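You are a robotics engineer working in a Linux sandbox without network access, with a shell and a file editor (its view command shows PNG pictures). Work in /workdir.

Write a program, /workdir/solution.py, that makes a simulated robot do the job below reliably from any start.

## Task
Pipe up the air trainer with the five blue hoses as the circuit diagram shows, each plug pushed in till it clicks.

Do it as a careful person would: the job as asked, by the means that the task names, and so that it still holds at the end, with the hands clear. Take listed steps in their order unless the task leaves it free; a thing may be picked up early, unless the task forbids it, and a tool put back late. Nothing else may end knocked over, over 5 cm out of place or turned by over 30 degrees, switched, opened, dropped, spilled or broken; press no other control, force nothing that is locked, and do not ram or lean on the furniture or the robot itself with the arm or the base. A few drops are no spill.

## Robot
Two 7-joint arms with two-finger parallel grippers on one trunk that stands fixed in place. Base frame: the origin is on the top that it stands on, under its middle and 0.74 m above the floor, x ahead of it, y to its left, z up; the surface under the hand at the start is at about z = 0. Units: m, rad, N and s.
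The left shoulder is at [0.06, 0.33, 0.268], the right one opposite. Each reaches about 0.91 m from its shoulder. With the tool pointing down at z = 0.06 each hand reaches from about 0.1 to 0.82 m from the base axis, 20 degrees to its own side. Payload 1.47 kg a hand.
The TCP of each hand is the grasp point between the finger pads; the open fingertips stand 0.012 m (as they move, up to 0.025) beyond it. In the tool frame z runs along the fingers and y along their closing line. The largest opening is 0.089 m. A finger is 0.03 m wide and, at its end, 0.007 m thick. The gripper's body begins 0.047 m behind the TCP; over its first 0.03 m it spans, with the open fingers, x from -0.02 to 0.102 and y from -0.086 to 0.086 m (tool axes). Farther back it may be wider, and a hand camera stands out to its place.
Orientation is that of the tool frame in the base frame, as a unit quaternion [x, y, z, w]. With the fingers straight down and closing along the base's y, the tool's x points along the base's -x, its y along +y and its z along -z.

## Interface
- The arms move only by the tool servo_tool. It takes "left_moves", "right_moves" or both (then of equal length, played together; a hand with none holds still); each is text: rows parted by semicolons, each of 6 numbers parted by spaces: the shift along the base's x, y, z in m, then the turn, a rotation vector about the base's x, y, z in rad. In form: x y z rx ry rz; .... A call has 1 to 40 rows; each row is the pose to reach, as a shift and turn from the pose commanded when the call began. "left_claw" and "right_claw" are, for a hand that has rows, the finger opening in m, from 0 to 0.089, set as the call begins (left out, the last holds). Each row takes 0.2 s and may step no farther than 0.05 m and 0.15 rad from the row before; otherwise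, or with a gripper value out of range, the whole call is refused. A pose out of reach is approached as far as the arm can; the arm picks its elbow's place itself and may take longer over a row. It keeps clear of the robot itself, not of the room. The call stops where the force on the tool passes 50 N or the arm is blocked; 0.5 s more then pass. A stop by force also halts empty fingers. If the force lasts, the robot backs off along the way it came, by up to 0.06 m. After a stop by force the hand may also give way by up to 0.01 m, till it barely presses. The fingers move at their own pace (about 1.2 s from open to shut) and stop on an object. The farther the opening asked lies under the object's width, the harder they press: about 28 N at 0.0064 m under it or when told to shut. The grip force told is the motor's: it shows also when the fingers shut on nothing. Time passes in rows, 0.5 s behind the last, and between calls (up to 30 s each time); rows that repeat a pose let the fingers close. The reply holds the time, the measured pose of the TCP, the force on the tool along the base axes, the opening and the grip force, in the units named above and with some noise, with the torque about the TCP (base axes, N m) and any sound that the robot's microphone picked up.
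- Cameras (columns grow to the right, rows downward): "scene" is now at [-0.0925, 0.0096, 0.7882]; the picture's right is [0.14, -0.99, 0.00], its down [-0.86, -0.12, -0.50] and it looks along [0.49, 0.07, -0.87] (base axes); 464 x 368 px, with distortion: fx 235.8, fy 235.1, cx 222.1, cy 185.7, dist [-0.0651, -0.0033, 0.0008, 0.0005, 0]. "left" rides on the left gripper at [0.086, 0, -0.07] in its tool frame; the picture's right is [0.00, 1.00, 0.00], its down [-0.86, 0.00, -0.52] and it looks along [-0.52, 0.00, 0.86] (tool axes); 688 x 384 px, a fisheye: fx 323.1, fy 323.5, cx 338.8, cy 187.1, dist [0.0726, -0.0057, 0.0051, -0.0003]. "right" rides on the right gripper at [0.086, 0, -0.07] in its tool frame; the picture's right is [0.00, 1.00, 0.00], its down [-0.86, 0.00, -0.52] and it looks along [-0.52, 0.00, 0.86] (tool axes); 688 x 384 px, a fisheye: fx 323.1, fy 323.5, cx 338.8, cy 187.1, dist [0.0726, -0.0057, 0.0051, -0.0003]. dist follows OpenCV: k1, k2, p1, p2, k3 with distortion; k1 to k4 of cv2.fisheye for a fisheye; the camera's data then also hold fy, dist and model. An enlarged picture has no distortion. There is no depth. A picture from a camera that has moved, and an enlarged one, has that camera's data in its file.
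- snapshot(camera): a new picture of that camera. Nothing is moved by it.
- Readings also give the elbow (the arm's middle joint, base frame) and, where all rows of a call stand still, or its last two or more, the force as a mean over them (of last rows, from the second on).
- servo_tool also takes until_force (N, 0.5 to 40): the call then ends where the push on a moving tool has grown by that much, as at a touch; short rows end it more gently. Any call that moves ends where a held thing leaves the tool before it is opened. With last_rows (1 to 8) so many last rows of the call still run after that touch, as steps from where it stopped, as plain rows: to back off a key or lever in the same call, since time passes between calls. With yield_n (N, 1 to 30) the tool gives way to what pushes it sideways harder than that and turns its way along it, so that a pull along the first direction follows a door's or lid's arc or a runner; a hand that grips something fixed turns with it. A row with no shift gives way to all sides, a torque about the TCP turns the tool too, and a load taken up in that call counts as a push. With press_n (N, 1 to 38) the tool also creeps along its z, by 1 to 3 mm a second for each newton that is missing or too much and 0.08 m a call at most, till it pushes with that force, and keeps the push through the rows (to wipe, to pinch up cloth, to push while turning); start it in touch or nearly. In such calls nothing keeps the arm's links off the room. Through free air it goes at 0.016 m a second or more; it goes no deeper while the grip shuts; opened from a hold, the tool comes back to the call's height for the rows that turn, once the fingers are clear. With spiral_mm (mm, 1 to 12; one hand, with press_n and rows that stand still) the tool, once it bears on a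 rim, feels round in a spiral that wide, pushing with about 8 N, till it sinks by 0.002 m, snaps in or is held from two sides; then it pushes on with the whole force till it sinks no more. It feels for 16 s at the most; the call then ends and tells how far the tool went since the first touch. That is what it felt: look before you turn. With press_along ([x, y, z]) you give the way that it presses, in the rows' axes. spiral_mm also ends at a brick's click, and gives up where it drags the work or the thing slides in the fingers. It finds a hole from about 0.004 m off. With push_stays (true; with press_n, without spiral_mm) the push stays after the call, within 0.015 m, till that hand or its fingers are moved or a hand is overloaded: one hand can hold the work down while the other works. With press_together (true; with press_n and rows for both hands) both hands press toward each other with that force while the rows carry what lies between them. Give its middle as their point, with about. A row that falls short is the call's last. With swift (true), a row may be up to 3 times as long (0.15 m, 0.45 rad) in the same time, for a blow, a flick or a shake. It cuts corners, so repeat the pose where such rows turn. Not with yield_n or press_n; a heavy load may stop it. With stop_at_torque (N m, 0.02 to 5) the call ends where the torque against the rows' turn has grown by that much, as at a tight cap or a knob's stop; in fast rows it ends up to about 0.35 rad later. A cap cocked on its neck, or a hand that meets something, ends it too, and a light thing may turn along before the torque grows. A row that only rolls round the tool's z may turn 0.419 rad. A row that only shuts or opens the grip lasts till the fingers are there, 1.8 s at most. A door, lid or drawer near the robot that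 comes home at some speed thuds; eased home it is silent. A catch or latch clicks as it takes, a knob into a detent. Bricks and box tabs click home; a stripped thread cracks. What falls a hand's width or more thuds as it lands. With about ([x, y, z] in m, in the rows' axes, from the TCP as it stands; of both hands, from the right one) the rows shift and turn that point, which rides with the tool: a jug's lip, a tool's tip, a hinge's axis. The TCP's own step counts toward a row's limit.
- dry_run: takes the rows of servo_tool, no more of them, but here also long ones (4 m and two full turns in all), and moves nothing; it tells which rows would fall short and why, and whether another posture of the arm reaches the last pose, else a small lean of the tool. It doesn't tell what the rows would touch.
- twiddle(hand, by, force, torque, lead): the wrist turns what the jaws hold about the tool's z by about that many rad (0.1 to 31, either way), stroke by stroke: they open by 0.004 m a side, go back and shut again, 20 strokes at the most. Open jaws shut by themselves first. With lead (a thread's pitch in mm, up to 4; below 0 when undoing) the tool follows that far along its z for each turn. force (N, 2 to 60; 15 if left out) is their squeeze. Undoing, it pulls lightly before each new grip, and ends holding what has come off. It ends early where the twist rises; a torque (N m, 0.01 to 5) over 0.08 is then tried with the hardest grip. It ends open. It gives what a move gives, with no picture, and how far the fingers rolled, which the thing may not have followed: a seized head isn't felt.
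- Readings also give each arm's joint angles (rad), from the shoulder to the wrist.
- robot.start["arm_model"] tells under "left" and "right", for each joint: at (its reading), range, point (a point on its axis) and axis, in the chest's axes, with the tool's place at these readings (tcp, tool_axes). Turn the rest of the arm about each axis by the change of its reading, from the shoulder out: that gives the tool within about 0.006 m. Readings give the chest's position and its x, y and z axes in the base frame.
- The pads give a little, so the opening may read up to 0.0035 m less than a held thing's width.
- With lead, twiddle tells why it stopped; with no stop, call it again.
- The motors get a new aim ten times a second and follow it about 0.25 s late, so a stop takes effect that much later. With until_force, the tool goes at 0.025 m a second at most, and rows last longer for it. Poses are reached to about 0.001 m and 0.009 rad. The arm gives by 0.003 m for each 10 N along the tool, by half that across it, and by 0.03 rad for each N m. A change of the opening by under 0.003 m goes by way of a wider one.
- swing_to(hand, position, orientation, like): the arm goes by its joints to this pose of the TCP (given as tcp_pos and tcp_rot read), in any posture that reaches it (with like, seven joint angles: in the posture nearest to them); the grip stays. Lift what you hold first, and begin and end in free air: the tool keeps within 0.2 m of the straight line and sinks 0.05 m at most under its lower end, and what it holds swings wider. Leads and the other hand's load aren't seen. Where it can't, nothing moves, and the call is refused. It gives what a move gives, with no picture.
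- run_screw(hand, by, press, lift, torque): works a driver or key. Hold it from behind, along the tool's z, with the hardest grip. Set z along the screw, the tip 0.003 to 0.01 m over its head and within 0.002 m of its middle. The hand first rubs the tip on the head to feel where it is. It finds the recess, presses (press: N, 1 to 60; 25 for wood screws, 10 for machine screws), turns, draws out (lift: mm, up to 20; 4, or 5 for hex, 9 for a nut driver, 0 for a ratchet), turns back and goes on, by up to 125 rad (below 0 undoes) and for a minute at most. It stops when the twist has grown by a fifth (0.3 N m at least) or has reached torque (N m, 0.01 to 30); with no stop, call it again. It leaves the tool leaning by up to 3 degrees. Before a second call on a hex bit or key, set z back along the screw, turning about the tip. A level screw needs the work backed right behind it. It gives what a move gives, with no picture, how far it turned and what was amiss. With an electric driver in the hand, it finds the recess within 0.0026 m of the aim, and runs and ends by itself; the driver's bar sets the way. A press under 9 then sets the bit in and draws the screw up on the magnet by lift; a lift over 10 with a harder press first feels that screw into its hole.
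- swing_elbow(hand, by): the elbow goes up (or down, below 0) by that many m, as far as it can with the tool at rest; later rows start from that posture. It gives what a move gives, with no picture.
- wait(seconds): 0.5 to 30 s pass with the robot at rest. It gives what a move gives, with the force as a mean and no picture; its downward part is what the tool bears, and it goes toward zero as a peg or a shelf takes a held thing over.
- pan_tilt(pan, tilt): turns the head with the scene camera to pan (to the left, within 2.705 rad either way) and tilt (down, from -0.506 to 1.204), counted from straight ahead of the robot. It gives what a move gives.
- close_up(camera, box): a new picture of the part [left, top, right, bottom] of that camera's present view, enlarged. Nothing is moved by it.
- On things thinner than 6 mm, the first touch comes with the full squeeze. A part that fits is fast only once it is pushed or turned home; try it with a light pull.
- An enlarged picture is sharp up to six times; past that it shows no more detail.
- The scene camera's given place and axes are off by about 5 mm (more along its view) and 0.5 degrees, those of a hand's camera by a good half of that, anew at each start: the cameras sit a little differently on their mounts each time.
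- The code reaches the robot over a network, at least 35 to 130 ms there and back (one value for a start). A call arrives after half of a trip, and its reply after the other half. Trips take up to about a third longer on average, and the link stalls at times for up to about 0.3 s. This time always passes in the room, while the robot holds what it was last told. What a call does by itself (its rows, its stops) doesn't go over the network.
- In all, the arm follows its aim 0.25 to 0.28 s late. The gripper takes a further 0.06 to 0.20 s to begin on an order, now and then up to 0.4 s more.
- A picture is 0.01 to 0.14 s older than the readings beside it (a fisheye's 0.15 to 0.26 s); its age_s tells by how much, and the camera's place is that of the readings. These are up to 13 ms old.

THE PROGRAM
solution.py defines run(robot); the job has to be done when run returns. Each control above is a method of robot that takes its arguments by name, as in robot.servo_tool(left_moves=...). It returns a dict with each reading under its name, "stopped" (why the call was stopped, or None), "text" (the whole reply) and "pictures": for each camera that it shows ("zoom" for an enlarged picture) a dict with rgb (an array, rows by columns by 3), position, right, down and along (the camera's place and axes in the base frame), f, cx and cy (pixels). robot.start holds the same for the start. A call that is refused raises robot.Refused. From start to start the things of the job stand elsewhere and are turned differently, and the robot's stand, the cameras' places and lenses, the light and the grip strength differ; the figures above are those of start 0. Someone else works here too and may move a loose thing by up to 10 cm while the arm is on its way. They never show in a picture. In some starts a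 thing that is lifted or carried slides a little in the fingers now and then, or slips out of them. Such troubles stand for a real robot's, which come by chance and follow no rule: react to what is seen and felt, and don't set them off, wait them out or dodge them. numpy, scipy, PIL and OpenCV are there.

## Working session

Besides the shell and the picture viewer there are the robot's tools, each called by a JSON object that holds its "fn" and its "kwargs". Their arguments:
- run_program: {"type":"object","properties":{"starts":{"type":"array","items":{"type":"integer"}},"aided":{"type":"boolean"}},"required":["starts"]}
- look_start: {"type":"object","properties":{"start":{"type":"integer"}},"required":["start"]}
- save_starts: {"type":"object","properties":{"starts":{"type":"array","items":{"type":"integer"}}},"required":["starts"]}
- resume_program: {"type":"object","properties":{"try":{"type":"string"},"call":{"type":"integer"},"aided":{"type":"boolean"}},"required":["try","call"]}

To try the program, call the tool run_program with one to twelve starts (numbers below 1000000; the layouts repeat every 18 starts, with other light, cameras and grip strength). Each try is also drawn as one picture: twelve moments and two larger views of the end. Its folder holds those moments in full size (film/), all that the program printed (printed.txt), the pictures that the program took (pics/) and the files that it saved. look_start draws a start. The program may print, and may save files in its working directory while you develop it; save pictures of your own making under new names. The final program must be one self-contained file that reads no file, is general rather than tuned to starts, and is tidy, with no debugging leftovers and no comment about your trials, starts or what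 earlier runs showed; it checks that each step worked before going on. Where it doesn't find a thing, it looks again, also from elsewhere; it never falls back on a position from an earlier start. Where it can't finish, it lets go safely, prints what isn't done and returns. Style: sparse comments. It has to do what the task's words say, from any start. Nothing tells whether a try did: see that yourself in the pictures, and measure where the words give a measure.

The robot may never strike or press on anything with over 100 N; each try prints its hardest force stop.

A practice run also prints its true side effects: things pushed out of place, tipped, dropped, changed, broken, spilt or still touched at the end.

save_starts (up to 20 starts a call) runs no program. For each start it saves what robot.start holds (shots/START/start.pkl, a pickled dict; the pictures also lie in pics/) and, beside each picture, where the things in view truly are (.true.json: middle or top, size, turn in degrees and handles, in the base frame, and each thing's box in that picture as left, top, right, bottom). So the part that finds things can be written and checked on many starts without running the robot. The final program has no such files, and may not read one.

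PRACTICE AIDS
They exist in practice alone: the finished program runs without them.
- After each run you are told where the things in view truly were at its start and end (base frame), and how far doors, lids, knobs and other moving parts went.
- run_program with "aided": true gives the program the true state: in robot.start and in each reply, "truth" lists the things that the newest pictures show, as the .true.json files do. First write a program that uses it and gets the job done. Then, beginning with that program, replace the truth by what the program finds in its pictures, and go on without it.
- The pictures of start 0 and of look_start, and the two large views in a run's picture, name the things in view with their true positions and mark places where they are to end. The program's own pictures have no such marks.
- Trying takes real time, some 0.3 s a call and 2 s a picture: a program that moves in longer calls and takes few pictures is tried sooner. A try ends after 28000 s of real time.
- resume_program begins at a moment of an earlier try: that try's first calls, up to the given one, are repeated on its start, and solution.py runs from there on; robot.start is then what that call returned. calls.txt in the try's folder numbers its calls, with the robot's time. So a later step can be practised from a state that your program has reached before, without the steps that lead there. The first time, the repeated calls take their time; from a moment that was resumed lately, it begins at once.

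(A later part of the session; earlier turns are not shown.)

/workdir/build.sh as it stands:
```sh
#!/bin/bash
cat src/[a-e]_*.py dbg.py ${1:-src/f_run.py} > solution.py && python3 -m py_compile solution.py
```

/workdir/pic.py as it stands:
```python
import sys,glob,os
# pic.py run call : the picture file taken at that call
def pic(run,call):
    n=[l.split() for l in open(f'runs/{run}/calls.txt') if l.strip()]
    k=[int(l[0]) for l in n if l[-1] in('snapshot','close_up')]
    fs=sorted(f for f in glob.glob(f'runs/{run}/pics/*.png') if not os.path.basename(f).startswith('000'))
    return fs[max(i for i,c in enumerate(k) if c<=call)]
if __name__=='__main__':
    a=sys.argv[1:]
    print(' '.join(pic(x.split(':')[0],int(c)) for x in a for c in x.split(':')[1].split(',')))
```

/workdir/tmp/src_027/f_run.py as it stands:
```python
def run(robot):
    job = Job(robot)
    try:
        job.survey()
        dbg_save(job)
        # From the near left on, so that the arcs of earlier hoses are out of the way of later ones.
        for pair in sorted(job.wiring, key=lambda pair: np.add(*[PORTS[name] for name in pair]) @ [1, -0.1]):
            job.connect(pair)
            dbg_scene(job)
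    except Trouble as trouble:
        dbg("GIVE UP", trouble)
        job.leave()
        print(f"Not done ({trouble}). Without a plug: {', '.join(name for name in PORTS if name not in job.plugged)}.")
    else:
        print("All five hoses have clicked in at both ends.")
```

```bash
cd /workdir; sed -n 381,760p src/e_job.py; cat src/f_run.py; cat dbg.py
```

```text
        arm.held = arm.leash = None
        arm.grip(opening)
        rises = [rise for rise in (0.08, 0.12) if arm.spares_wall(shifted(arm.pose, UP * (rise + 0.04)), arm.joints)]
        top, side = arm.pose[2, 3] + max(rises, default=0.04), bearing(arm.pose[:3, 0])
        for aside in (0, np.pi, np.pi / 2, -np.pi / 2, 0, None):
            if not arm.move(shifted(arm.pose, UP * (top - arm.pose[2, 3])), until_force=4)["stopped"]:
                break
            dbg_snag(self, arm, aside)
            if aside is None:
                raise Trouble(f"a hose clings to the {arm.name} hand")
            arm.move(shifted(arm.pose, -UP * 0.005), until_force=4)
            arm.move(shifted(arm.pose, heading(side + aside) * 0.07), until_force=4)
        arm.move(shifted(arm.pose, UP * 0.04), claw=0.0)

    def lay_out(self, arm):
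        """Trails a hose that the hand holds into a free lane, so that its plugs lie ready."""
        place = max(arm.overhang - SLEEVE, 0)
        hang, across = max(place, HOSE_LENGTH - place) + 0.015, place > 0.05
        room, lanes = self.room, []
        by_trainer = room.off_board(arm.pose[:3, 3]) < 0.1
        over = 0.12 if by_trainer else 0.04
        self.lift(arm, hang + over, **GENTLY)
        if by_trainer:
            aside = np.clip(room.board[1, 3] + arm.side * 0.3, -0.35, 0.35) - arm.pose[1, 3]
            arm.glide(shifted(arm.pose, [0, aside, 0]), **GENTLY)
        for x, out, way in itertools.product(np.arange(0.2, 0.66, 0.03), np.arange(0.24, 0.52, 0.03),
                                             np.arange(0, 2 * np.pi, np.pi / 6)):
            start = np.array([x, room.board[1, 3] + arm.side * out, 0])
            wide = heading(way + np.pi / 2) * (0.04 if across else 0.01)
            lanes.append((way, [start + heading(way) * ahead + wide * side
                                for ahead in np.linspace(-0.02, hang * 0.8, 6) for side in (-1, 0, 1)]))
        free = self.elbow_room(np.array([lane for _, lane in lanes]))
        score = np.minimum(free[:, :6].min(1), 0.07) + 0.5 * np.minimum(free.min(1), 0.04)
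        for i in np.argsort(-score)[:400]:
            way, lane = lanes[i]
            if not all(self.pickable(arm, flat_pose(*spot[:2], way + np.pi, PLUG_R), 0.02) for spot in lane[0:6:2]):
                continue
            for side in (way + np.pi / 2, way - np.pi / 2) if across else (way,):
                start = lane[1] + heading(way) * 0.02
                top, low, touch = (pointing_down(start, hang + more, side) for more in (over, 0.02, -0.03))
                end = pointing_down(start + heading(way) * hang * 0.85, 0.03, side)
                path = [touch, shifted(between(touch, end, 0.6), UP * 0.02), end]
                after = [*path, shifted(end, -UP * 0.03), shifted(end, UP * 0.12)]
                if arm.posture(top, *after, margin=0.008) is not None:
                    dbg("lane", start, np.degrees(way), score[i])
                    arm.travel(top, then=after)
                    arm.go(low, rest=4)
                    arm.go(touch, step=TOUCH_STEP)
                    arm.go(*path[1:], step=0.02)
                    return self.set_down(arm)
        raise Trouble("there is no room to lay the hose")

    def lay_beside(self, arm):
        """Lays the end of the half-plugged hose that the hand holds beside the trainer."""
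        anchor, out = self.ports[self.anchor], max(0.27 - arm.overhang, 0.04)
        arm.leash, high = None, 0.09 + 0.7 * out
        rise = anchor * FLAT + UP * (high + FINGER_END) - arm.pose[:3, 3]
        if rise[2] > 0.02:
            arm.glide(shifted(arm.pose, rise * [0.6, 0.6, 1]), **GENTLY)
        for picker, askew in itertools.product((arm, arm.other), (0.6, 1.8, 3.0)):
            for _, way, _ in itertools.islice(self.landings(picker, [self.anchor], [TAUT]), 8):
                for side in fan(way if arm.held[0, 0] > 0 else way + np.pi, askew / 2, 2):
                    path = [pointing_down(anchor + heading(way) * out * share, z, side)
                            for share, z in ((0.45, high), (0.85, 0.1 + 0.3 * out), (1, 0.1))]
                    half = between(arm.pose, path[0], 0.5)
                    for midway in (half, pose(turn(UP * np.pi) @ half[:3, :3], half[:3, 3])):
                        if arm.is_free([midway, *path], arm.joints, min(arm.clearance(arm.joints) - 0.003, 0)):
                            dbg("lay beside", arm.name, way, out, wrap(side - way), arm.held[0, 0])
                            arm.go(midway, *path, until_force=6, step=0.015)
                            self.loose_end = anchor * FLAT + heading(way) * TAUT
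                            return self.set_down(arm)
        raise Trouble("there is no room to lay the hose's loose end")

    def set_down(self, arm):
        """Lowers the fingers to the table, or as near to the trainer as is safe, and lets go."""
        balls = carry(arm.pose, HAND_BALLS[:, :3])
        drops = [drop for drop in np.arange(arm.pose[2, 3] - FINGER_END - 0.003, 0, -0.005)
                 if self.room.clearance(balls - UP * drop, HAND_BALLS[:, 3], PLATE_Z) > 0.012]
        arm.move(shifted(arm.pose, -UP * max(drops, default=0)), until_force=4, step=0.004)
        self.let_go(arm)

    def meet(self, giver, spots, ways):
        """Brings the giver's plug to one of the spots, and the other hand behind it."""
        taker = giver.other
        for way, spot in itertools.product(ways, spots):
            plug = pose(turn(UP * way) @ turn([0, 0.52, 0]), spot)
            taken, given = tool_for(plug, BY_SLEEVE), tool_for(plug, BY_NUT)
            paths = {giver: [given, backed(given, 0.08)], taker: [backed(taken, 0.07), taken]}
            if all(arm.posture(*path, margin=0.02, with_other=False) is not None for arm, path in paths.items()):
                with contextlib.suppress(NoWay):
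                    for arm, path in paths.items():
                        arm.travel(path[0])
                    return
        raise Trouble("there is no room to pass the plug")

    def hand_over(self, giver, spots, ways):
        taker = giver.other
        self.meet(giver, spots, ways)
        for _ in range(3):
            plug = giver.pose @ BY_NUT
            taker.move(backed(tool_for(plug, BY_SLEEVE), 0.07), claw=0.03, rest=2)
            if not is_plug(giver.width):
                break
            views = [arm.look(around(plug, 0.035)) for arm in (giver, taker)]
            seen, score = fit_held(views, plug)
            dbg_held(self, "before", views, plug, seen, score)
            offset = inverse(plug) @ seen
            if score < 1.2 and np.linalg.norm(offset[:3, 3]) > 0.004:
                raise Trouble("the plug has turned in the fingers")
            # The taker follows the plug only as far as leaves room for the giver's hand.
            too_deep, too_steep = max(offset[0, 3], 0), max(turn_of(offset[:3, :3])[1] - 0.1, 0)
            tool = tool_for(seen @ pose(turn([0, -too_steep, 0]), [-too_deep, 0, 0]), BY_SLEEVE)
            taker.go(backed(tool, 0.03), rest=2)
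            taker.go(backed(tool, 0.002), until_force=6, rest=1)
            taker.settle_on(tool)
            width = taker.grip(0.0)
            dbg("taken", width, carry(inverse(tool), taker.pose[:3, 3]) * 1000)
            if is_plug(width):
                taker.held, taker.leash = inverse(tool) @ seen, giver.leash
                giver.held = giver.leash = None
                giver.grip(0.03)
                giver.go(backed(giver.pose, 0.08))
                giver.move(claw=0.0)
                return self.park(giver)
            taker.grip(0.03)
        raise Trouble("the plug did not pass from hand to hand")

    def insert(self, arm, name, camera_side):
        port = self.ports[name]
        hover, home = (upright(port, z, camera_side, arm.held) for z in (PORT_Z + TIP + 0.008, SEATED_Z - 0.006))
        arm.go(hover, rest=2)
        arm.settle_on(hover)
        push = arm.move(home, until_force=14, step=0.004)
        clicked = hears(push["text"], "snap")
        dbg("pushed", name, (arm.pose @ arm.held)[:3, 3] - port)
        if clicked:
            arm.move(shifted(arm.pose, -UP * 0.008), until_force=12, step=0.002)
        elif push["stopped"] and is_plug(arm.width):
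            clicked = hears(arm.move(rest=3, press_n=22, spiral_mm=4, press_along=[0, 0, -1])["text"], "snap")
        dbg("insert", name, clicked, (arm.pose @ arm.held)[:3, 3] - port, arm.reading("ft_force"))
        if not clicked:
            holds = arm.move(shifted(arm.pose, UP * 0.03), until_force=8, step=0.004)["stopped"]
            if not holds or np.abs((arm.pose @ arm.held)[:3, 3] - port - UP * NUT).max() > 0.007:
                self.searches = 1
                raise Trouble(f"the plug did not click into {name}")
        self.plugged.add(name)
        self.anchor = name if self.anchor is None else None
        self.let_go(arm, 0.024)

    def landings(self, arm, names, distances):
        """(port, way, distance) for a hose's loose end to lie beside the trainer, ready for the arm; best first."""
        options = []
        for name, way, far in itertools.product(names, arm.side * np.arange(0.4, 2.9, 0.1), distances):
            rests = min(far, TAUT)
            strip = self.ports[name] * FLAT + heading(way) * np.array([[rests - 0.03], [far], [far + 0.04]])
            free, off = self.elbow_room(strip).min(), self.room.off_board(strip[0])
            if off > 0.01:
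                awkward = 0.3 * (TAUT - rests) + 0.04 * max(abs(way) - 1.7, 0)
                options.append((min(free, 0.05) + 0.2 * min(off, 0.1) - awkward, name, way, far))
        for score, name, way, far in sorted(options, key=lambda option: -option[0]):
            spots = [self.ports[name] + heading(way + aside) * min(far, TAUT) for aside in (-0.12, 0.12)]
            if all(self.pickable(arm, flat_pose(*spot[:2], way, PLUG_R), 0.012) for spot in spots):
                dbg_landing(name, way, far, score)
                yield name, way, far

    def approach(self, arm, pair):
        """(port, camera side, path) for the arm to land a hose's loose end and bring its plug over a port."""
        for count in (1, 3):
            for name, way, far in itertools.islice(self.landings(arm, pair, (0.28, 0.25, 0.22, 0.19)), 12 * count):
                port = self.ports[name]
                for side in fan(way + np.pi, 0.35, count):
                    over = port + heading(way) * (far + HANG_ASIDE) + heading(side) * HANG_ASIDE
                    path = [upright(over, TOUCH_Z + more, side) for more in (0.125, 0.025, -0.03)]
                    path += [upright(port, z, side) for z in (max(0.4 - far, 0.135), SEATED_Z)]
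                    if arm.posture(*path) is not None:
                        dbg("approach", arm.name, name, way, far, wrap(side - way - np.pi), STATE["landing"])
                        self.loose_end = port * FLAT + heading(way) * min(far, TAUT)
                        return name, side, path
        raise Trouble("there is no room for the hose's loose end")

    def fetch(self, giver):
        """Picks up a plug of a hose on the giver's side; False if none lies there, or none within reach."""
        for _ in range(TRIES + 2):
            self.park(giver.other)
            found = self.scan(giver) or self.scan(giver, 0.5, 0.3)
            loose = self.ready(giver, found)
            if loose is None:
                arm = self.pinch(found, fan(HOSE_LENGTH / 2, TRACE_STEP, 27))
                if arm is None:
                    return False
                self.lay_out(arm)
            elif self.pick(giver, loose):
                self.stock[giver.name] -= 2
                return True
        raise Trouble("no plug came to lie ready")

    def first_end(self, pair):
        middle = np.mean([PORTS[name][1] for name in pair])
        for giver in sorted(self.arms.values(), key=lambda arm: (self.stock[arm.name] <= 0, arm.side * middle)):
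            taker = giver.other
            self.park(giver)
            self.scan(taker)
            if self.fetch(giver):
                break
        else:
            self.searches = SEARCHES
            self.missed.clear()
            raise Trouble("no loose hose lies within reach")
        self.lift(giver, HOSE_LENGTH + 0.04, step=0.03)
        y = np.clip(self.room.board[1, 3] + giver.side * 0.25, -0.25, 0.25)
        spots = [[x, y - giver.side * inward, z] for z in (0.5, 0.44) for inward in (0, 0.05, 0.1) for x in (0.33, 0.38)]
        self.hand_over(giver, spots, fan(giver.side * 1.4, 0.3, 2))
        name, side, path = self.approach(taker, pair)
        taker.travel(shifted(path[0], UP * 0.08), shifted(path[0], UP * 0.04), path[0], then=path)
        taker.go(*path[:2], rest=4)
        taker.go(path[2], step=TOUCH_STEP)
        taker.go(path[3], step=0.02)
        self.insert(taker, name, side)

    def find_loose_end(self):
        """The half-plugged hose's other end, if it lies on the table about where it is thought to."""
        if self.loose_end is None or self.room.off_board(self.loose_end) == 0:
            return None
        way, arm = bearing(self.loose_end - self.ports[self.anchor]), self.arm_at(self.loose_end)
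        spot = self.loose_end - heading(way) * 0.07
        self.park(arm.other)
        for height, top in ((0.3, way - arm.side * np.pi / 2), (0.36, np.pi)):
            if self.face(arm, spot, UP * height, top):
                found = {np.linalg.norm(loose.plug[:3, 3] - self.loose_end): loose
                         for loose in self.loose_in(Tones(arm.look()), spot, (0.25, 0.25))
                         if self.room.off_board(loose.course).min() == 0}
                dbg("loose end", list(found))
                if min(found, default=1) < 0.11:
                    return found[min(found)]
        return None

    def trace_loose_end(self):
        """The half-plugged hose's course in space."""
        thicket = self.without_finished()
        if self.anchor not in self.plugged:
            raise Trouble(f"the plug has come out of {self.anchor}")
        course = thicket.leaving(self.ports[self.anchor])
        dbg("traced", len(course), course[0], dbg_true(self, pose(np.eye(3), course[0])))
        self.loose_end = course[0] * FLAT
        return Strand(self.room, course, HOSE_LENGTH - (len(course) - 1) * TRACE_STEP, thicket.known)

    def take_loose_end(self):
        """Picks up the half-plugged hose's other plug, first laying it ready if need be; the arm that holds it."""
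        places = np.arange(0.03, 0.29, 0.01)
        for _ in range(TRIES):
            loose, strand = self.find_loose_end(), None
            if loose is None:
                strand = self.trace_loose_end()
                loose = self.find_loose_end()
            if loose is not None:
                arm = self.arm_at(loose.plug[:3, 3])
                self.park(arm.other)
                if self.ready(arm, [loose]):
                    if self.pick(arm, loose):
                        return arm
                    continue
            arm = (loose and self.pinch([loose], places[:10])) or self.pinch([strand or self.trace_loose_end()], places)
            if arm is None:
                self.missed.clear()
                raise Trouble("the hose's loose end is out of reach")
            self.lay_beside(arm)
        raise Trouble("the hose's loose end did not come to lie ready")

    def second_end(self, name):
        anchor, port = self.ports[self.anchor], self.ports[name]
        giver = self.take_loose_end()
        taker = giver.other
        way = bearing(giver.pose[:3, 3] - anchor)
        giver.go(shifted(giver.pose, UP * 0.12 - heading(way) * 0.02), step=0.03)
        giver.leash = anchor + UP * 0.04
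        spots = [anchor * FLAT + heading(way) * out + UP * 0.22 for out in (0.18, 0.14, 0.1)]
        self.hand_over(giver, spots, fan(way, 0.3, 3))
        for side in fan(bearing(self.room.board[:3, 0]), 0.3, 8):
            above, seated = (upright(port, z, side) for z in (0.19, SEATED_Z))
            if taker.posture(above, seated, margin=0.008) is not None:
                break
        else:
            raise Trouble(f"{name} is out of reach")
        taker.travel(above, then=[seated])
        self.insert(taker, name, side)

    def connect(self, pair):
        anchor = next(filter(self.plugged.__contains__, pair), None)
        if anchor != self.anchor:
            self.anchor, self.loose_end = anchor, None
        if anchor is None:
            self.first_end(pair)
        self.second_end(next(name for name in pair if name != self.anchor))

    def clear_trainer(self):
        """Searches the trainer for a hose that has fallen onto it, and takes that off."""
        self.searches -= 1
        thicket = self.without_finished()
        course = thicket.stray(self.room.board, [self.ports[name] for name in self.plugged])
        dbg("stray", None if course is None else (len(course), course[0], course[-1]))
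        if course is not None:
            self.anchor = None
            strand = Strand(self.room, course, (HOSE_LENGTH - len(course) * TRACE_STEP) / 2, thicket.known)
            arm = self.pinch([strand], fan(HOSE_LENGTH / 2, 0.01, 15))
            if arm is not None:
                self.lay_out(arm)
                self.park(arm)
        self.searches = 0

    def withdraw(self, arm):
        """Puts down what the hand holds and brings it clear."""
        if arm.held is None:
            if gap(arm.pose, self.home(arm))[0] > 0.01:
                self.let_go(arm)
        elif arm.width > EMPTY:
            with contextlib.suppress(Trouble):
                self.lay_out(arm) if self.anchor is None else self.lay_beside(arm)
        if arm.held is not None and arm.width > EMPTY:
            self.set_down(arm)
        elif arm.held is not None:
            if self.anchor is None and self.room.off_board(arm.pose[:3, 3]) < 0.2:
                self.searches = SEARCHES
            self.let_go(arm)
        self.park(arm)

    def empty_first(self):
        return sorted(self.arms.values(), key=lambda arm: arm.held is not None)

    def pipe_up(self):
        # From the near left on, so that the arcs of earlier hoses are out of the way of later ones.
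        order = sorted(self.wiring, key=lambda pair: np.add(*[PORTS[name] for name in pair]) @ [1, -0.1])
        troubled = False
        for _ in range(ROUNDS):
            try:
                for arm in self.empty_first():
                    self.withdraw(arm) if troubled else self.park(arm)
                troubled = False
                self.watch_trainer()
                if self.searches:
                    self.clear_trainer()
                elif self.popped or len(self.plugged) == len(PORTS):
                    self.inspect()
                undone = [pair for pair in order if not self.plugged.issuperset(pair)]
                if not undone:
                    return
                if self.readings["time_s"] > LONGEST:
                    break
                self.connect(min(undone, key=self.plugged.isdisjoint))
            except Trouble as trouble:
                dbg("TROUBLE", trouble)
                print(f"Trying again: {trouble}.")
                troubled = True
        raise Trouble("too many tries failed")

    def leave(self):
        for arm in self.empty_first() if self.room else ():
            with contextlib.suppress(Trouble):
                self.withdraw(arm)


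def run(robot):
    job = Job(robot)
    try:
        job.survey()
        dbg_save(job)
        job.pipe_up()
    except Trouble as trouble:
        dbg("GIVE UP", trouble)
        job.leave()
        empty = ", ".join(name for name in PORTS if name not in job.plugged)
        print(f"Not done: {trouble}. " + (f"Without a plug: {empty}." if empty else "The plugs are unchecked."))
    else:
        print("All five hoses have clicked in at both ends.")
import pickle
np.set_printoptions(precision=3, suppress=True, linewidth=200)
LOG = open("log.txt", "w")
STATE = {"n": 0}
def short(v):
    if isinstance(v, (float, np.floating)): return f"{v:.4f}".rstrip("0")
    if isinstance(v, np.ndarray): return "[" + " ".join(short(x) for x in v) + "]"
    if isinstance(v, (list, tuple)): return "(" + ", ".join(short(x) for x in v) + ")"
    return str(v)[:150]
def dbg(*a):
    print(f"#{STATE['n']}", *map(short, a), file=LOG, flush=True)
def dbg_reply(job, tool, reply):
    STATE["n"] += 1
    STATE["job"] = job
    if reply.get("truth"): STATE["truth"] = reply["truth"]["things"] if isinstance(reply["truth"], dict) else reply["truth"]
    heard = [l for l in reply["text"].split("\n") if "heard" in l]
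    if reply.get("stopped") or heard: dbg("   ", tool, reply.get("time_s"), str(reply.get("stopped"))[:70], heard)
def dbg_save(job):
    r = job.room
    pickle.dump({"mounts": {n: a.mount for n, a in job.arms.items()}, "board": r.board, "card": r.card, "table": [r.near, r.far, r.right, r.left], "wiring": job.wiring}, open("survey.pkl", "wb"))
def dbg_true(job, plug):
    t = [x for x in (STATE.get("truth") or []) if x["name"] == "hose plug"]
    if not t: return None
    x = min(t, key=lambda x: np.linalg.norm(np.array(x["centre"]) - plug[:3, 3]))
    return (carry(inverse(plug), x["centre"]) * 1000, x["tilt"], np.degrees(np.arccos(abs(plug[2, 0]))))
def dbg_held(job, what, views, plug, seen, score):
    rel = inverse(plug) @ seen
    dbg("held", what, rel[:3, 3] * 1000, np.degrees(turn_of(rel[:3, :3])[1]), score, "true rel. fit:", dbg_true(job, seen))
    pickle.dump({"views": [(v.picture, pose(v.axes, v.eye)) for v in views], "plug": plug, "seen": seen}, open(f"hand_{STATE['n']:04d}_{what}.pkl", "wb"))
def dbg_after(job, giver, taker):
    plug = taker.pose @ BY_SLEEVE
    views = [arm.look(around(plug, 0.035)) for arm in (giver, taker)]
    dbg_held(job, "after", views, plug, *fit_held(views, plug))
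def dbg_landing(*a): STATE["landing"]=a[-1]
def dbg_snag(job, arm, aside):
    dbg("SNAG", aside, arm.pose[:3, 3], arm.reading("ft_force"), arm.reading("torque"))
def dbg_swing(arm, joints):
    off = np.linalg.norm(arm.chain.balls(joints)[ELBOW] - arm.chain.balls(arm.joints)[ELBOW])
    if off > 0.025: dbg("ELBOW", arm.name, off, joints, arm.joints, arm.job.room.left - arm.chain.balls(arm.joints)[ELBOW, 1])
def dbg_inspect(job, views, out):
    t = [x for x in STATE.get("truth") or [] if "hose" in x["name"]]
    dbg("inspect", len(views), "OUT" if out else "", out)
    pickle.dump({"views": [(v.picture, pose(v.axes, v.eye)) for v in views], "board": job.room.board, "plugged": set(job.plugged), "anchor": job.anchor, "wiring": job.wiring, "truth": t}, open(f"views_{STATE['n']:04d}.pkl", "wb"))
```

```bash
cd /workdir; cat t9.py; cat lg.sh; cat t23.py | head -70; ls runs | tail -30
```

```text
# kinematic mock of the whole job over sampled board poses
import sys
exec(open('sim0.py').read())
STATE={}
V=int(sys.argv[3]) if len(sys.argv)>3 else 0
def dbg(*a):
    if V or a[0]=='approach': print('    ',*[np.round(x,3) if isinstance(x,(np.ndarray,float)) else x for x in a if not isinstance(x,list)])
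def dbg_landing(*a): STATE['landing']=a[-1]
def dbg_held(*a): pass
def mv(self,*frames,claw=None,**o):
    if frames:
        q=self.joints
        for f in subdivide([self.pose,*frames]):
            q=self.chain.solve(f,q)
            if q is None:
                import traceback; raise Trouble('unreachable '+' '.join(f'{x.name}:{x.lineno}' for x in traceback.extract_stack()[1:-1])+str(f[:3,3].round(3))+str(self.joints.round(2)))
        put(self,frames[-1],q)
    if claw is not None: self.job.readings[self.name+'_grip_width']=max(claw,0.012)
    return {'stopped':None,'text':'heard: snap'}
Arm.move=mv
Arm.swing=lambda self,t,q: put(self,t,q) or True
Arm.look=lambda self,points=None: None
fit_held=lambda views,plug:(plug,2)
low=[1,'']
def note(self,q):
    import traceback
    v=self.off_wall(self.chain.elbow_y(q))
    if v<low[0]: low[:]=v,' '.join(x.name for x in traceback.extract_stack()[1:-2])
def mv2(self,*frames,claw=None,**o):
    q=self.joints
    for f in subdivide([self.pose,*frames]):
        q=self.chain.solve(f,q)
        if q is None: break
        note(self,q)
    return mv(self,*frames,claw=claw,**o)
def sw(self,t,q):
    for x in np.linspace(self.joints,q,12): note(self,x)
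    put(self,t,q); return True
Arm.move=mv2; Arm.swing=sw
PAIRS=[('supply P2','button valve P'),('main valve X','button valve A'),('supply P1','main valve P'),('cylinder A','main valve A'),('cylinder B','main valve B')]
class L: pass
def lo(plug):
    l=L(); l.plug=plug; l.hemmed=False; l.whole=True; return l
def fetch(self,giver):
    if self.n[giver.name]==0: return False
    self.n[giver.name]-=1; self.stock[giver.name]=2*self.n[giver.name]
    T=pointing_down([0.35,self.room.board[1,3]+giver.side*0.4],0,-giver.side*1.57); put(giver,T,giver.posture(T,margin=0)); giver.grip(0); return True
Job.fetch=fetch; Job.scan=lambda self,arm:None
def fle(self):
    a=self.ports[self.anchor]*FLAT; way=bearing(self.loose_end-a)
    spot=a+heading(way)*0.19; arm=self.arms["left" if spot[1] > self.room.board[1,3] else "right"]
    self.park(arm.other)
    if not self.face(arm, spot, UP * 0.3, way - arm.side * np.pi / 2): print('TROUBLE no face')
    p=a+heading(way+rng.normal()*0.08)*0.265
    return lo(flat_pose(*p[:2],way+rng.normal()*0.2,PLUG_R))
Job.find_loose_end=fle
def pick(self,arm,loose):
    tool=tool_for(loose.plug,BY_NUT); arm.travel(backed(tool,0.08),then=[tool]); arm.go(tool); arm.held=BY_NUT; arm.grip(0); return True
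Job.pick=pick
def pinch(self,*a): raise Trouble('not pickable')
Job.pinch=pinch
for k in range(int(sys.argv[1]),int(sys.argv[2])):
    rng=np.random.default_rng(k); s=k%18
    job,th=setup(s); m=job.room; d=(rng.uniform(0.46,0.52)-m.left)*(k%2 and k>=18); m.left+=d; m.right+=d; m.card[1,3]+=d; low[:]=1,''; mid=(m.left+m.right)/2; m.near=m.far-0.8
    m.board=flat_pose(m.far-0.23-rng.uniform(0.13,0.22),mid+rng.uniform(-0.04,0.04),rng.choice([-1,1])*rng.uniform(0.1,0.35))
    job.n={'left':2,'right':3}
    pts=np.array([[*c[:2],0] for t in th if t['name']=='air hose' and 'corners' in t for c in t['corners']]+[t['centre'] for t in th if t['name']=='hose plug'])+[0,d,0]
    job.strewn={'left':pts[pts[:,1]>mid],'right':pts[pts[:,1]<mid]}
    put(job.arms['left'],job.home(job.arms['left']),job.arms['left'].posture(job.home(job.arms['left'])))
    print('k',k,round(m.left,2),m.board[:2,3].round(3),round(bearing(m.board[:3,0]),2),flush=True)
    for pair in PAIRS:
        t=time.time()
        try:
            job.connect(pair)
        except Trouble as e:
            print('  TROUBLE',pair,e); job.anchor=None
        for a in job.arms.values(): a.held=a.leash=None; job.park(a)
        if time.time()-t>5: print('  slow',round(time.time()-t))
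    if low[0]<-0.003: print('  TROUBLE wall',low)
#!/bin/bash
# lg.sh run : compact log
grep -vE "held hover|pushed|picked|taken|force on the tool changed|survey" runs/$1/log.txt | sed -E 's/\(\(?\[/[/g; s/(0\.[0-9]{3})[0-9]/\1/g; s/\)\)?//g; s/true rel. fit:/T/' | cut -c1-${2:-150}
# kinematic mock of picking, pinching and laying out by the wall; of laying a loose end beside the trainer
import sys,collections
exec(open('t9.py').read().split('PAIRS=')[0].replace("V=int(sys.argv[3]) if len(sys.argv)>3 else 0","V=0").replace("if V or a[0]=='approach'","if V"))
stat=collections.Counter()
for k in range(int(sys.argv[1]),int(sys.argv[2])):
    rng=np.random.default_rng(k)
    job,th=setup(4); m=job.room; m.left=rng.uniform(0.45,0.56) if k%3<2 else rng.uniform(0.47,0.68); m.right=m.left-1.2; mid=m.left-0.6; m.far=rng.uniform(0.63,0.75); m.near=m.far-0.8
    m.card=flat_pose(m.far-0.23,mid,0)
    m.board=flat_pose(m.far-0.23-rng.uniform(0.13,0.22),mid+rng.uniform(-0.04,0.04),rng.choice([-1,1])*rng.uniform(0.1,0.35))
    for a in job.arms.values(): put(a,job.home(a),a.posture(job.home(a),with_other=False))
    arm=job.arms['left']; low[:]=1,''; t=time.time()
    p=flat_pose(m.far-rng.uniform(0.15,0.55),m.left-rng.uniform(0.03,0.2),rng.uniform(-np.pi,np.pi) if k%3 else np.pi+rng.uniform(-0.6,0.6),PLUG_R)
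    try:
        if k%3==0:
            res='pick '
            if not job.pickable(arm,p): res+='unpickable'
            else:
                tool=tool_for(p,BY_NUT); job.hover(arm,tool,0.02); arm.go(tool); arm.held=BY_NUT; arm.grip(0)
                job.lift(arm,HOSE_LENGTH+0.04)
                y = np.clip(m.board[1, 3] + 0.25, -0.25, 0.25)
                job.hand_over(arm,[[x, y - inward, z] for z in (0.5, 0.44) for inward in (0, 0.05, 0.1) for x in (0.33, 0.38)], fan(1.4, 0.3, 2)); res+='ok'
        elif k%3==1:
            res='pinch '
            tool=pinching(p,0,0)
            if not job.reaches(arm,tool,0.003): res+='unreachable'
            else:
                job.hover(arm,tool,0.02); arm.go(tool); arm.held=inverse(tool)@p@flat_pose(0.19,0,0); arm.grip(0); arm.go(backed(tool,0.05))
                job.lay_out(arm); job.park(arm); res+='ok'
        else:
            res='beside '
            job.anchor=rng.choice(list(PORTS)); place=rng.uniform(0.03,0.2)
            p=flat_pose(*(job.ports[job.anchor]+heading(rng.uniform(-4,4))*rng.uniform(0.03,0.26-place))[:2],rng.uniform(-np.pi,np.pi),0.05)
            arm=job.arm_at(p[:3,3]); tool=pinching(p,0,0)
            if not job.reaches(arm,tool,0.003): res+='unreachable'
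            else:
                job.hover(arm,tool,0.02); arm.go(tool); arm.held=inverse(tool)@p@flat_pose(place+0.02,0,0); arm.grip(0); arm.go(backed(tool,0.05))
                got=[]; dbg=lambda *a: got.append(a) if a[0]=='lay beside' else 0
                job.lay_beside(arm); job.park(arm); g=got[0]; res+=f'ok {"own" if g[2]*arm.side>0 else "other"} {abs(g[4]):.1f}'
    except Trouble as e: res+='TROUBLE '+str(e)[:150]
    stat[res[:30]]+=1
    if low[0]<-0.004 or 'TROUBLE' in res or time.time()-t>10 : print(k,round(m.left,2),p[:2,3].round(2),round(bearing(p[:3,0]),1),res,round(low[0],3),low[1],round(time.time()-t),flush=True)
print(stat)
024_start8
024_start9
025_start4
026_start3
027_start11
027_start12
027_start14
027_start15
027_start17
027_start19
027_start23
027_start26
027_start27
027_start3
027_start4
027_start6
028_start19
029_start36
029_start37
029_start38
029_start39
029_start40
029_start41
029_start42
029_start43
029_start44
029_start45
029_start46
029_start47
030_start36
```

```bash
cd /workdir; cat sim0.py; timeout 300 python3 t9.py 8 9 1 | head -40
```

```text
import pickle,time,json,glob
for f in sorted(glob.glob('src/[a-e]_*.py')): exec(open(f).read())
class R: pass
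def truth(s):
    T={}
    out=[]
    for c in ('scene','left','right'):
        for t in json.load(open(f'shots/{s}/pics/000_{c}.true.json'))['things']:
            if not any(o['name']==t['name'] and o['centre']==t['centre'] for o in out): out.append(t)
    return out
def setup(s):
    r=R(); r.start=pickle.load(open(f'shots/{s}/start.pkl','rb'))
    job=Job(r); m=job.room=Room(find_table(View(r.start['pictures']['scene']))); job.readings=dict(r.start)
    th=truth(s)
    b=[t for t in th if t['name']=='air trainer']
    c=[t for t in th if t['name']=='circuit diagram']
    mid=(m.left+m.right)/2
    m.board=flat_pose(*b[0]['centre'][:2],wrap(np.radians(b[0]['yaw']+90))) if b else find_board(View(r.start['pictures']['scene']),(0.3,mid),least=4)
    m.card=flat_pose(c[0]['centre'][0]-0.0945,c[0]['centre'][1],0) if c else flat_pose(m.far-0.23,mid,0)
    for a in job.arms.values(): put(a,job.home(a))
    return job,th
def put(a,T,q=None):
    q=a.chain.posture(T) if q is None else q
    a.job.readings[a.name+'_joint angles']=q; a.job.readings[a.name+'_tcp_pos']=T[:3,3]; a.job.readings[a.name+'_tcp_rot']=Rotation.from_matrix(T[:3,:3]).as_quat()

from PIL import Image
from pic import pic
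import re,os
def load(path):
    path=path[:-4]; d=json.load(open(path+'.json')); d['rgb']=np.asarray(Image.open(path+'.png').convert('RGB')); return d
def hovers(pattern):
    for d in sorted(glob.glob(f'runs/{pattern}')):
        run=os.path.basename(d)
        for l in open(d+'/log.txt'):
            m=re.match(r'#(\d+) pick (\w+) \[(\S+) (\S+)\]',l)
            if m: yield run,int(m[1]),np.array([float(m[3]),float(m[4])])
k 8 0.57 [ 0.165 -0.035] 0.32
     taken 0.012 [0. 0. 0.]
  TROUBLE ('supply P2', 'button valve P') there is no room for the hose's loose end
  slow 36
     taken 0.012 [0. 0. 0.]
     approach left main valve X 0.9 0.28 0.7 0.065
     pushed main valve X [0.    0.    0.002]
     insert main valve X True [ 0.     0.    -0.006] [0.9 0.3 1.5]
     taken 0.012 [0. 0. 0.]
     pushed button valve A [ 0.    -0.     0.002]
     insert button valve A True [ 0.    -0.    -0.006] [ 0.6 -0.2  0. ]
  slow 8
     taken 0.012 [0. 0. 0.]
     approach left main valve P 1.0 0.28 0.0 0.063
     pushed main valve P [0.    0.    0.002]
     insert main valve P True [ 0.     0.    -0.006] [0.9 0.3 1.5]
     taken 0.012 [0. 0. 0.]
     pushed supply P1 [0.    0.    0.002]
     insert supply P1 True [ 0.     0.    -0.006] [ 0.6 -0.2  0. ]
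     taken 0.012 [0. 0. 0.]
     approach right main valve A -0.9 0.28 0.0 0.07
     pushed main valve A [0.    0.    0.002]
     insert main valve A True [ 0.     0.    -0.006] [ 0.6 -0.2  0. ]
     taken 0.012 [-0.  0.  0.]
     pushed cylinder A [0.    0.    0.002]
     insert cylinder A True [ 0.     0.    -0.006] [0.9 0.3 1.5]
     taken 0.012 [0. 0. 0.]
     approach right cylinder B -1.2 0.28 0.0 0.07
     pushed cylinder B [0.    0.    0.002]
     insert cylinder B True [ 0.     0.    -0.006] [ 0.6 -0.2  0. ]
     taken 0.012 [ 0. -0. -0.]
     pushed main valve B [0.    0.    0.002]
     insert main valve B True [ 0.     0.    -0.006] [0.9 0.3 1.5]
```

```bash
cd /workdir; ./build.sh && tail -20 solution.py | head -20
```

```text
def dbg_swing(arm, joints):
    off = np.linalg.norm(arm.chain.balls(joints)[ELBOW] - arm.chain.balls(arm.joints)[ELBOW])
    if off > 0.025: dbg("ELBOW", arm.name, off, joints, arm.joints, arm.job.room.left - arm.chain.balls(arm.joints)[ELBOW, 1])
def dbg_inspect(job, views, out):
    t = [x for x in STATE.get("truth") or [] if "hose" in x["name"]]
    dbg("inspect", len(views), "OUT" if out else "", out)
    pickle.dump({"views": [(v.picture, pose(v.axes, v.eye)) for v in views], "board": job.room.board, "plugged": set(job.plugged), "anchor": job.anchor, "wiring": job.wiring, "truth": t}, open(f"views_{STATE['n']:04d}.pkl", "wb"))
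def run(robot):
    job = Job(robot)
    try:
        job.survey()
        dbg_save(job)
        job.pipe_up()
    except Trouble as trouble:
        dbg("GIVE UP", trouble)
        job.leave()
        empty = ", ".join(name for name in PORTS if name not in job.plugged)
        print(f"Not done: {trouble}. " + (f"Without a plug: {empty}." if empty else "The plugs are unchecked."))
    else:
        print("All five hoses have clicked in at both ends.")
```

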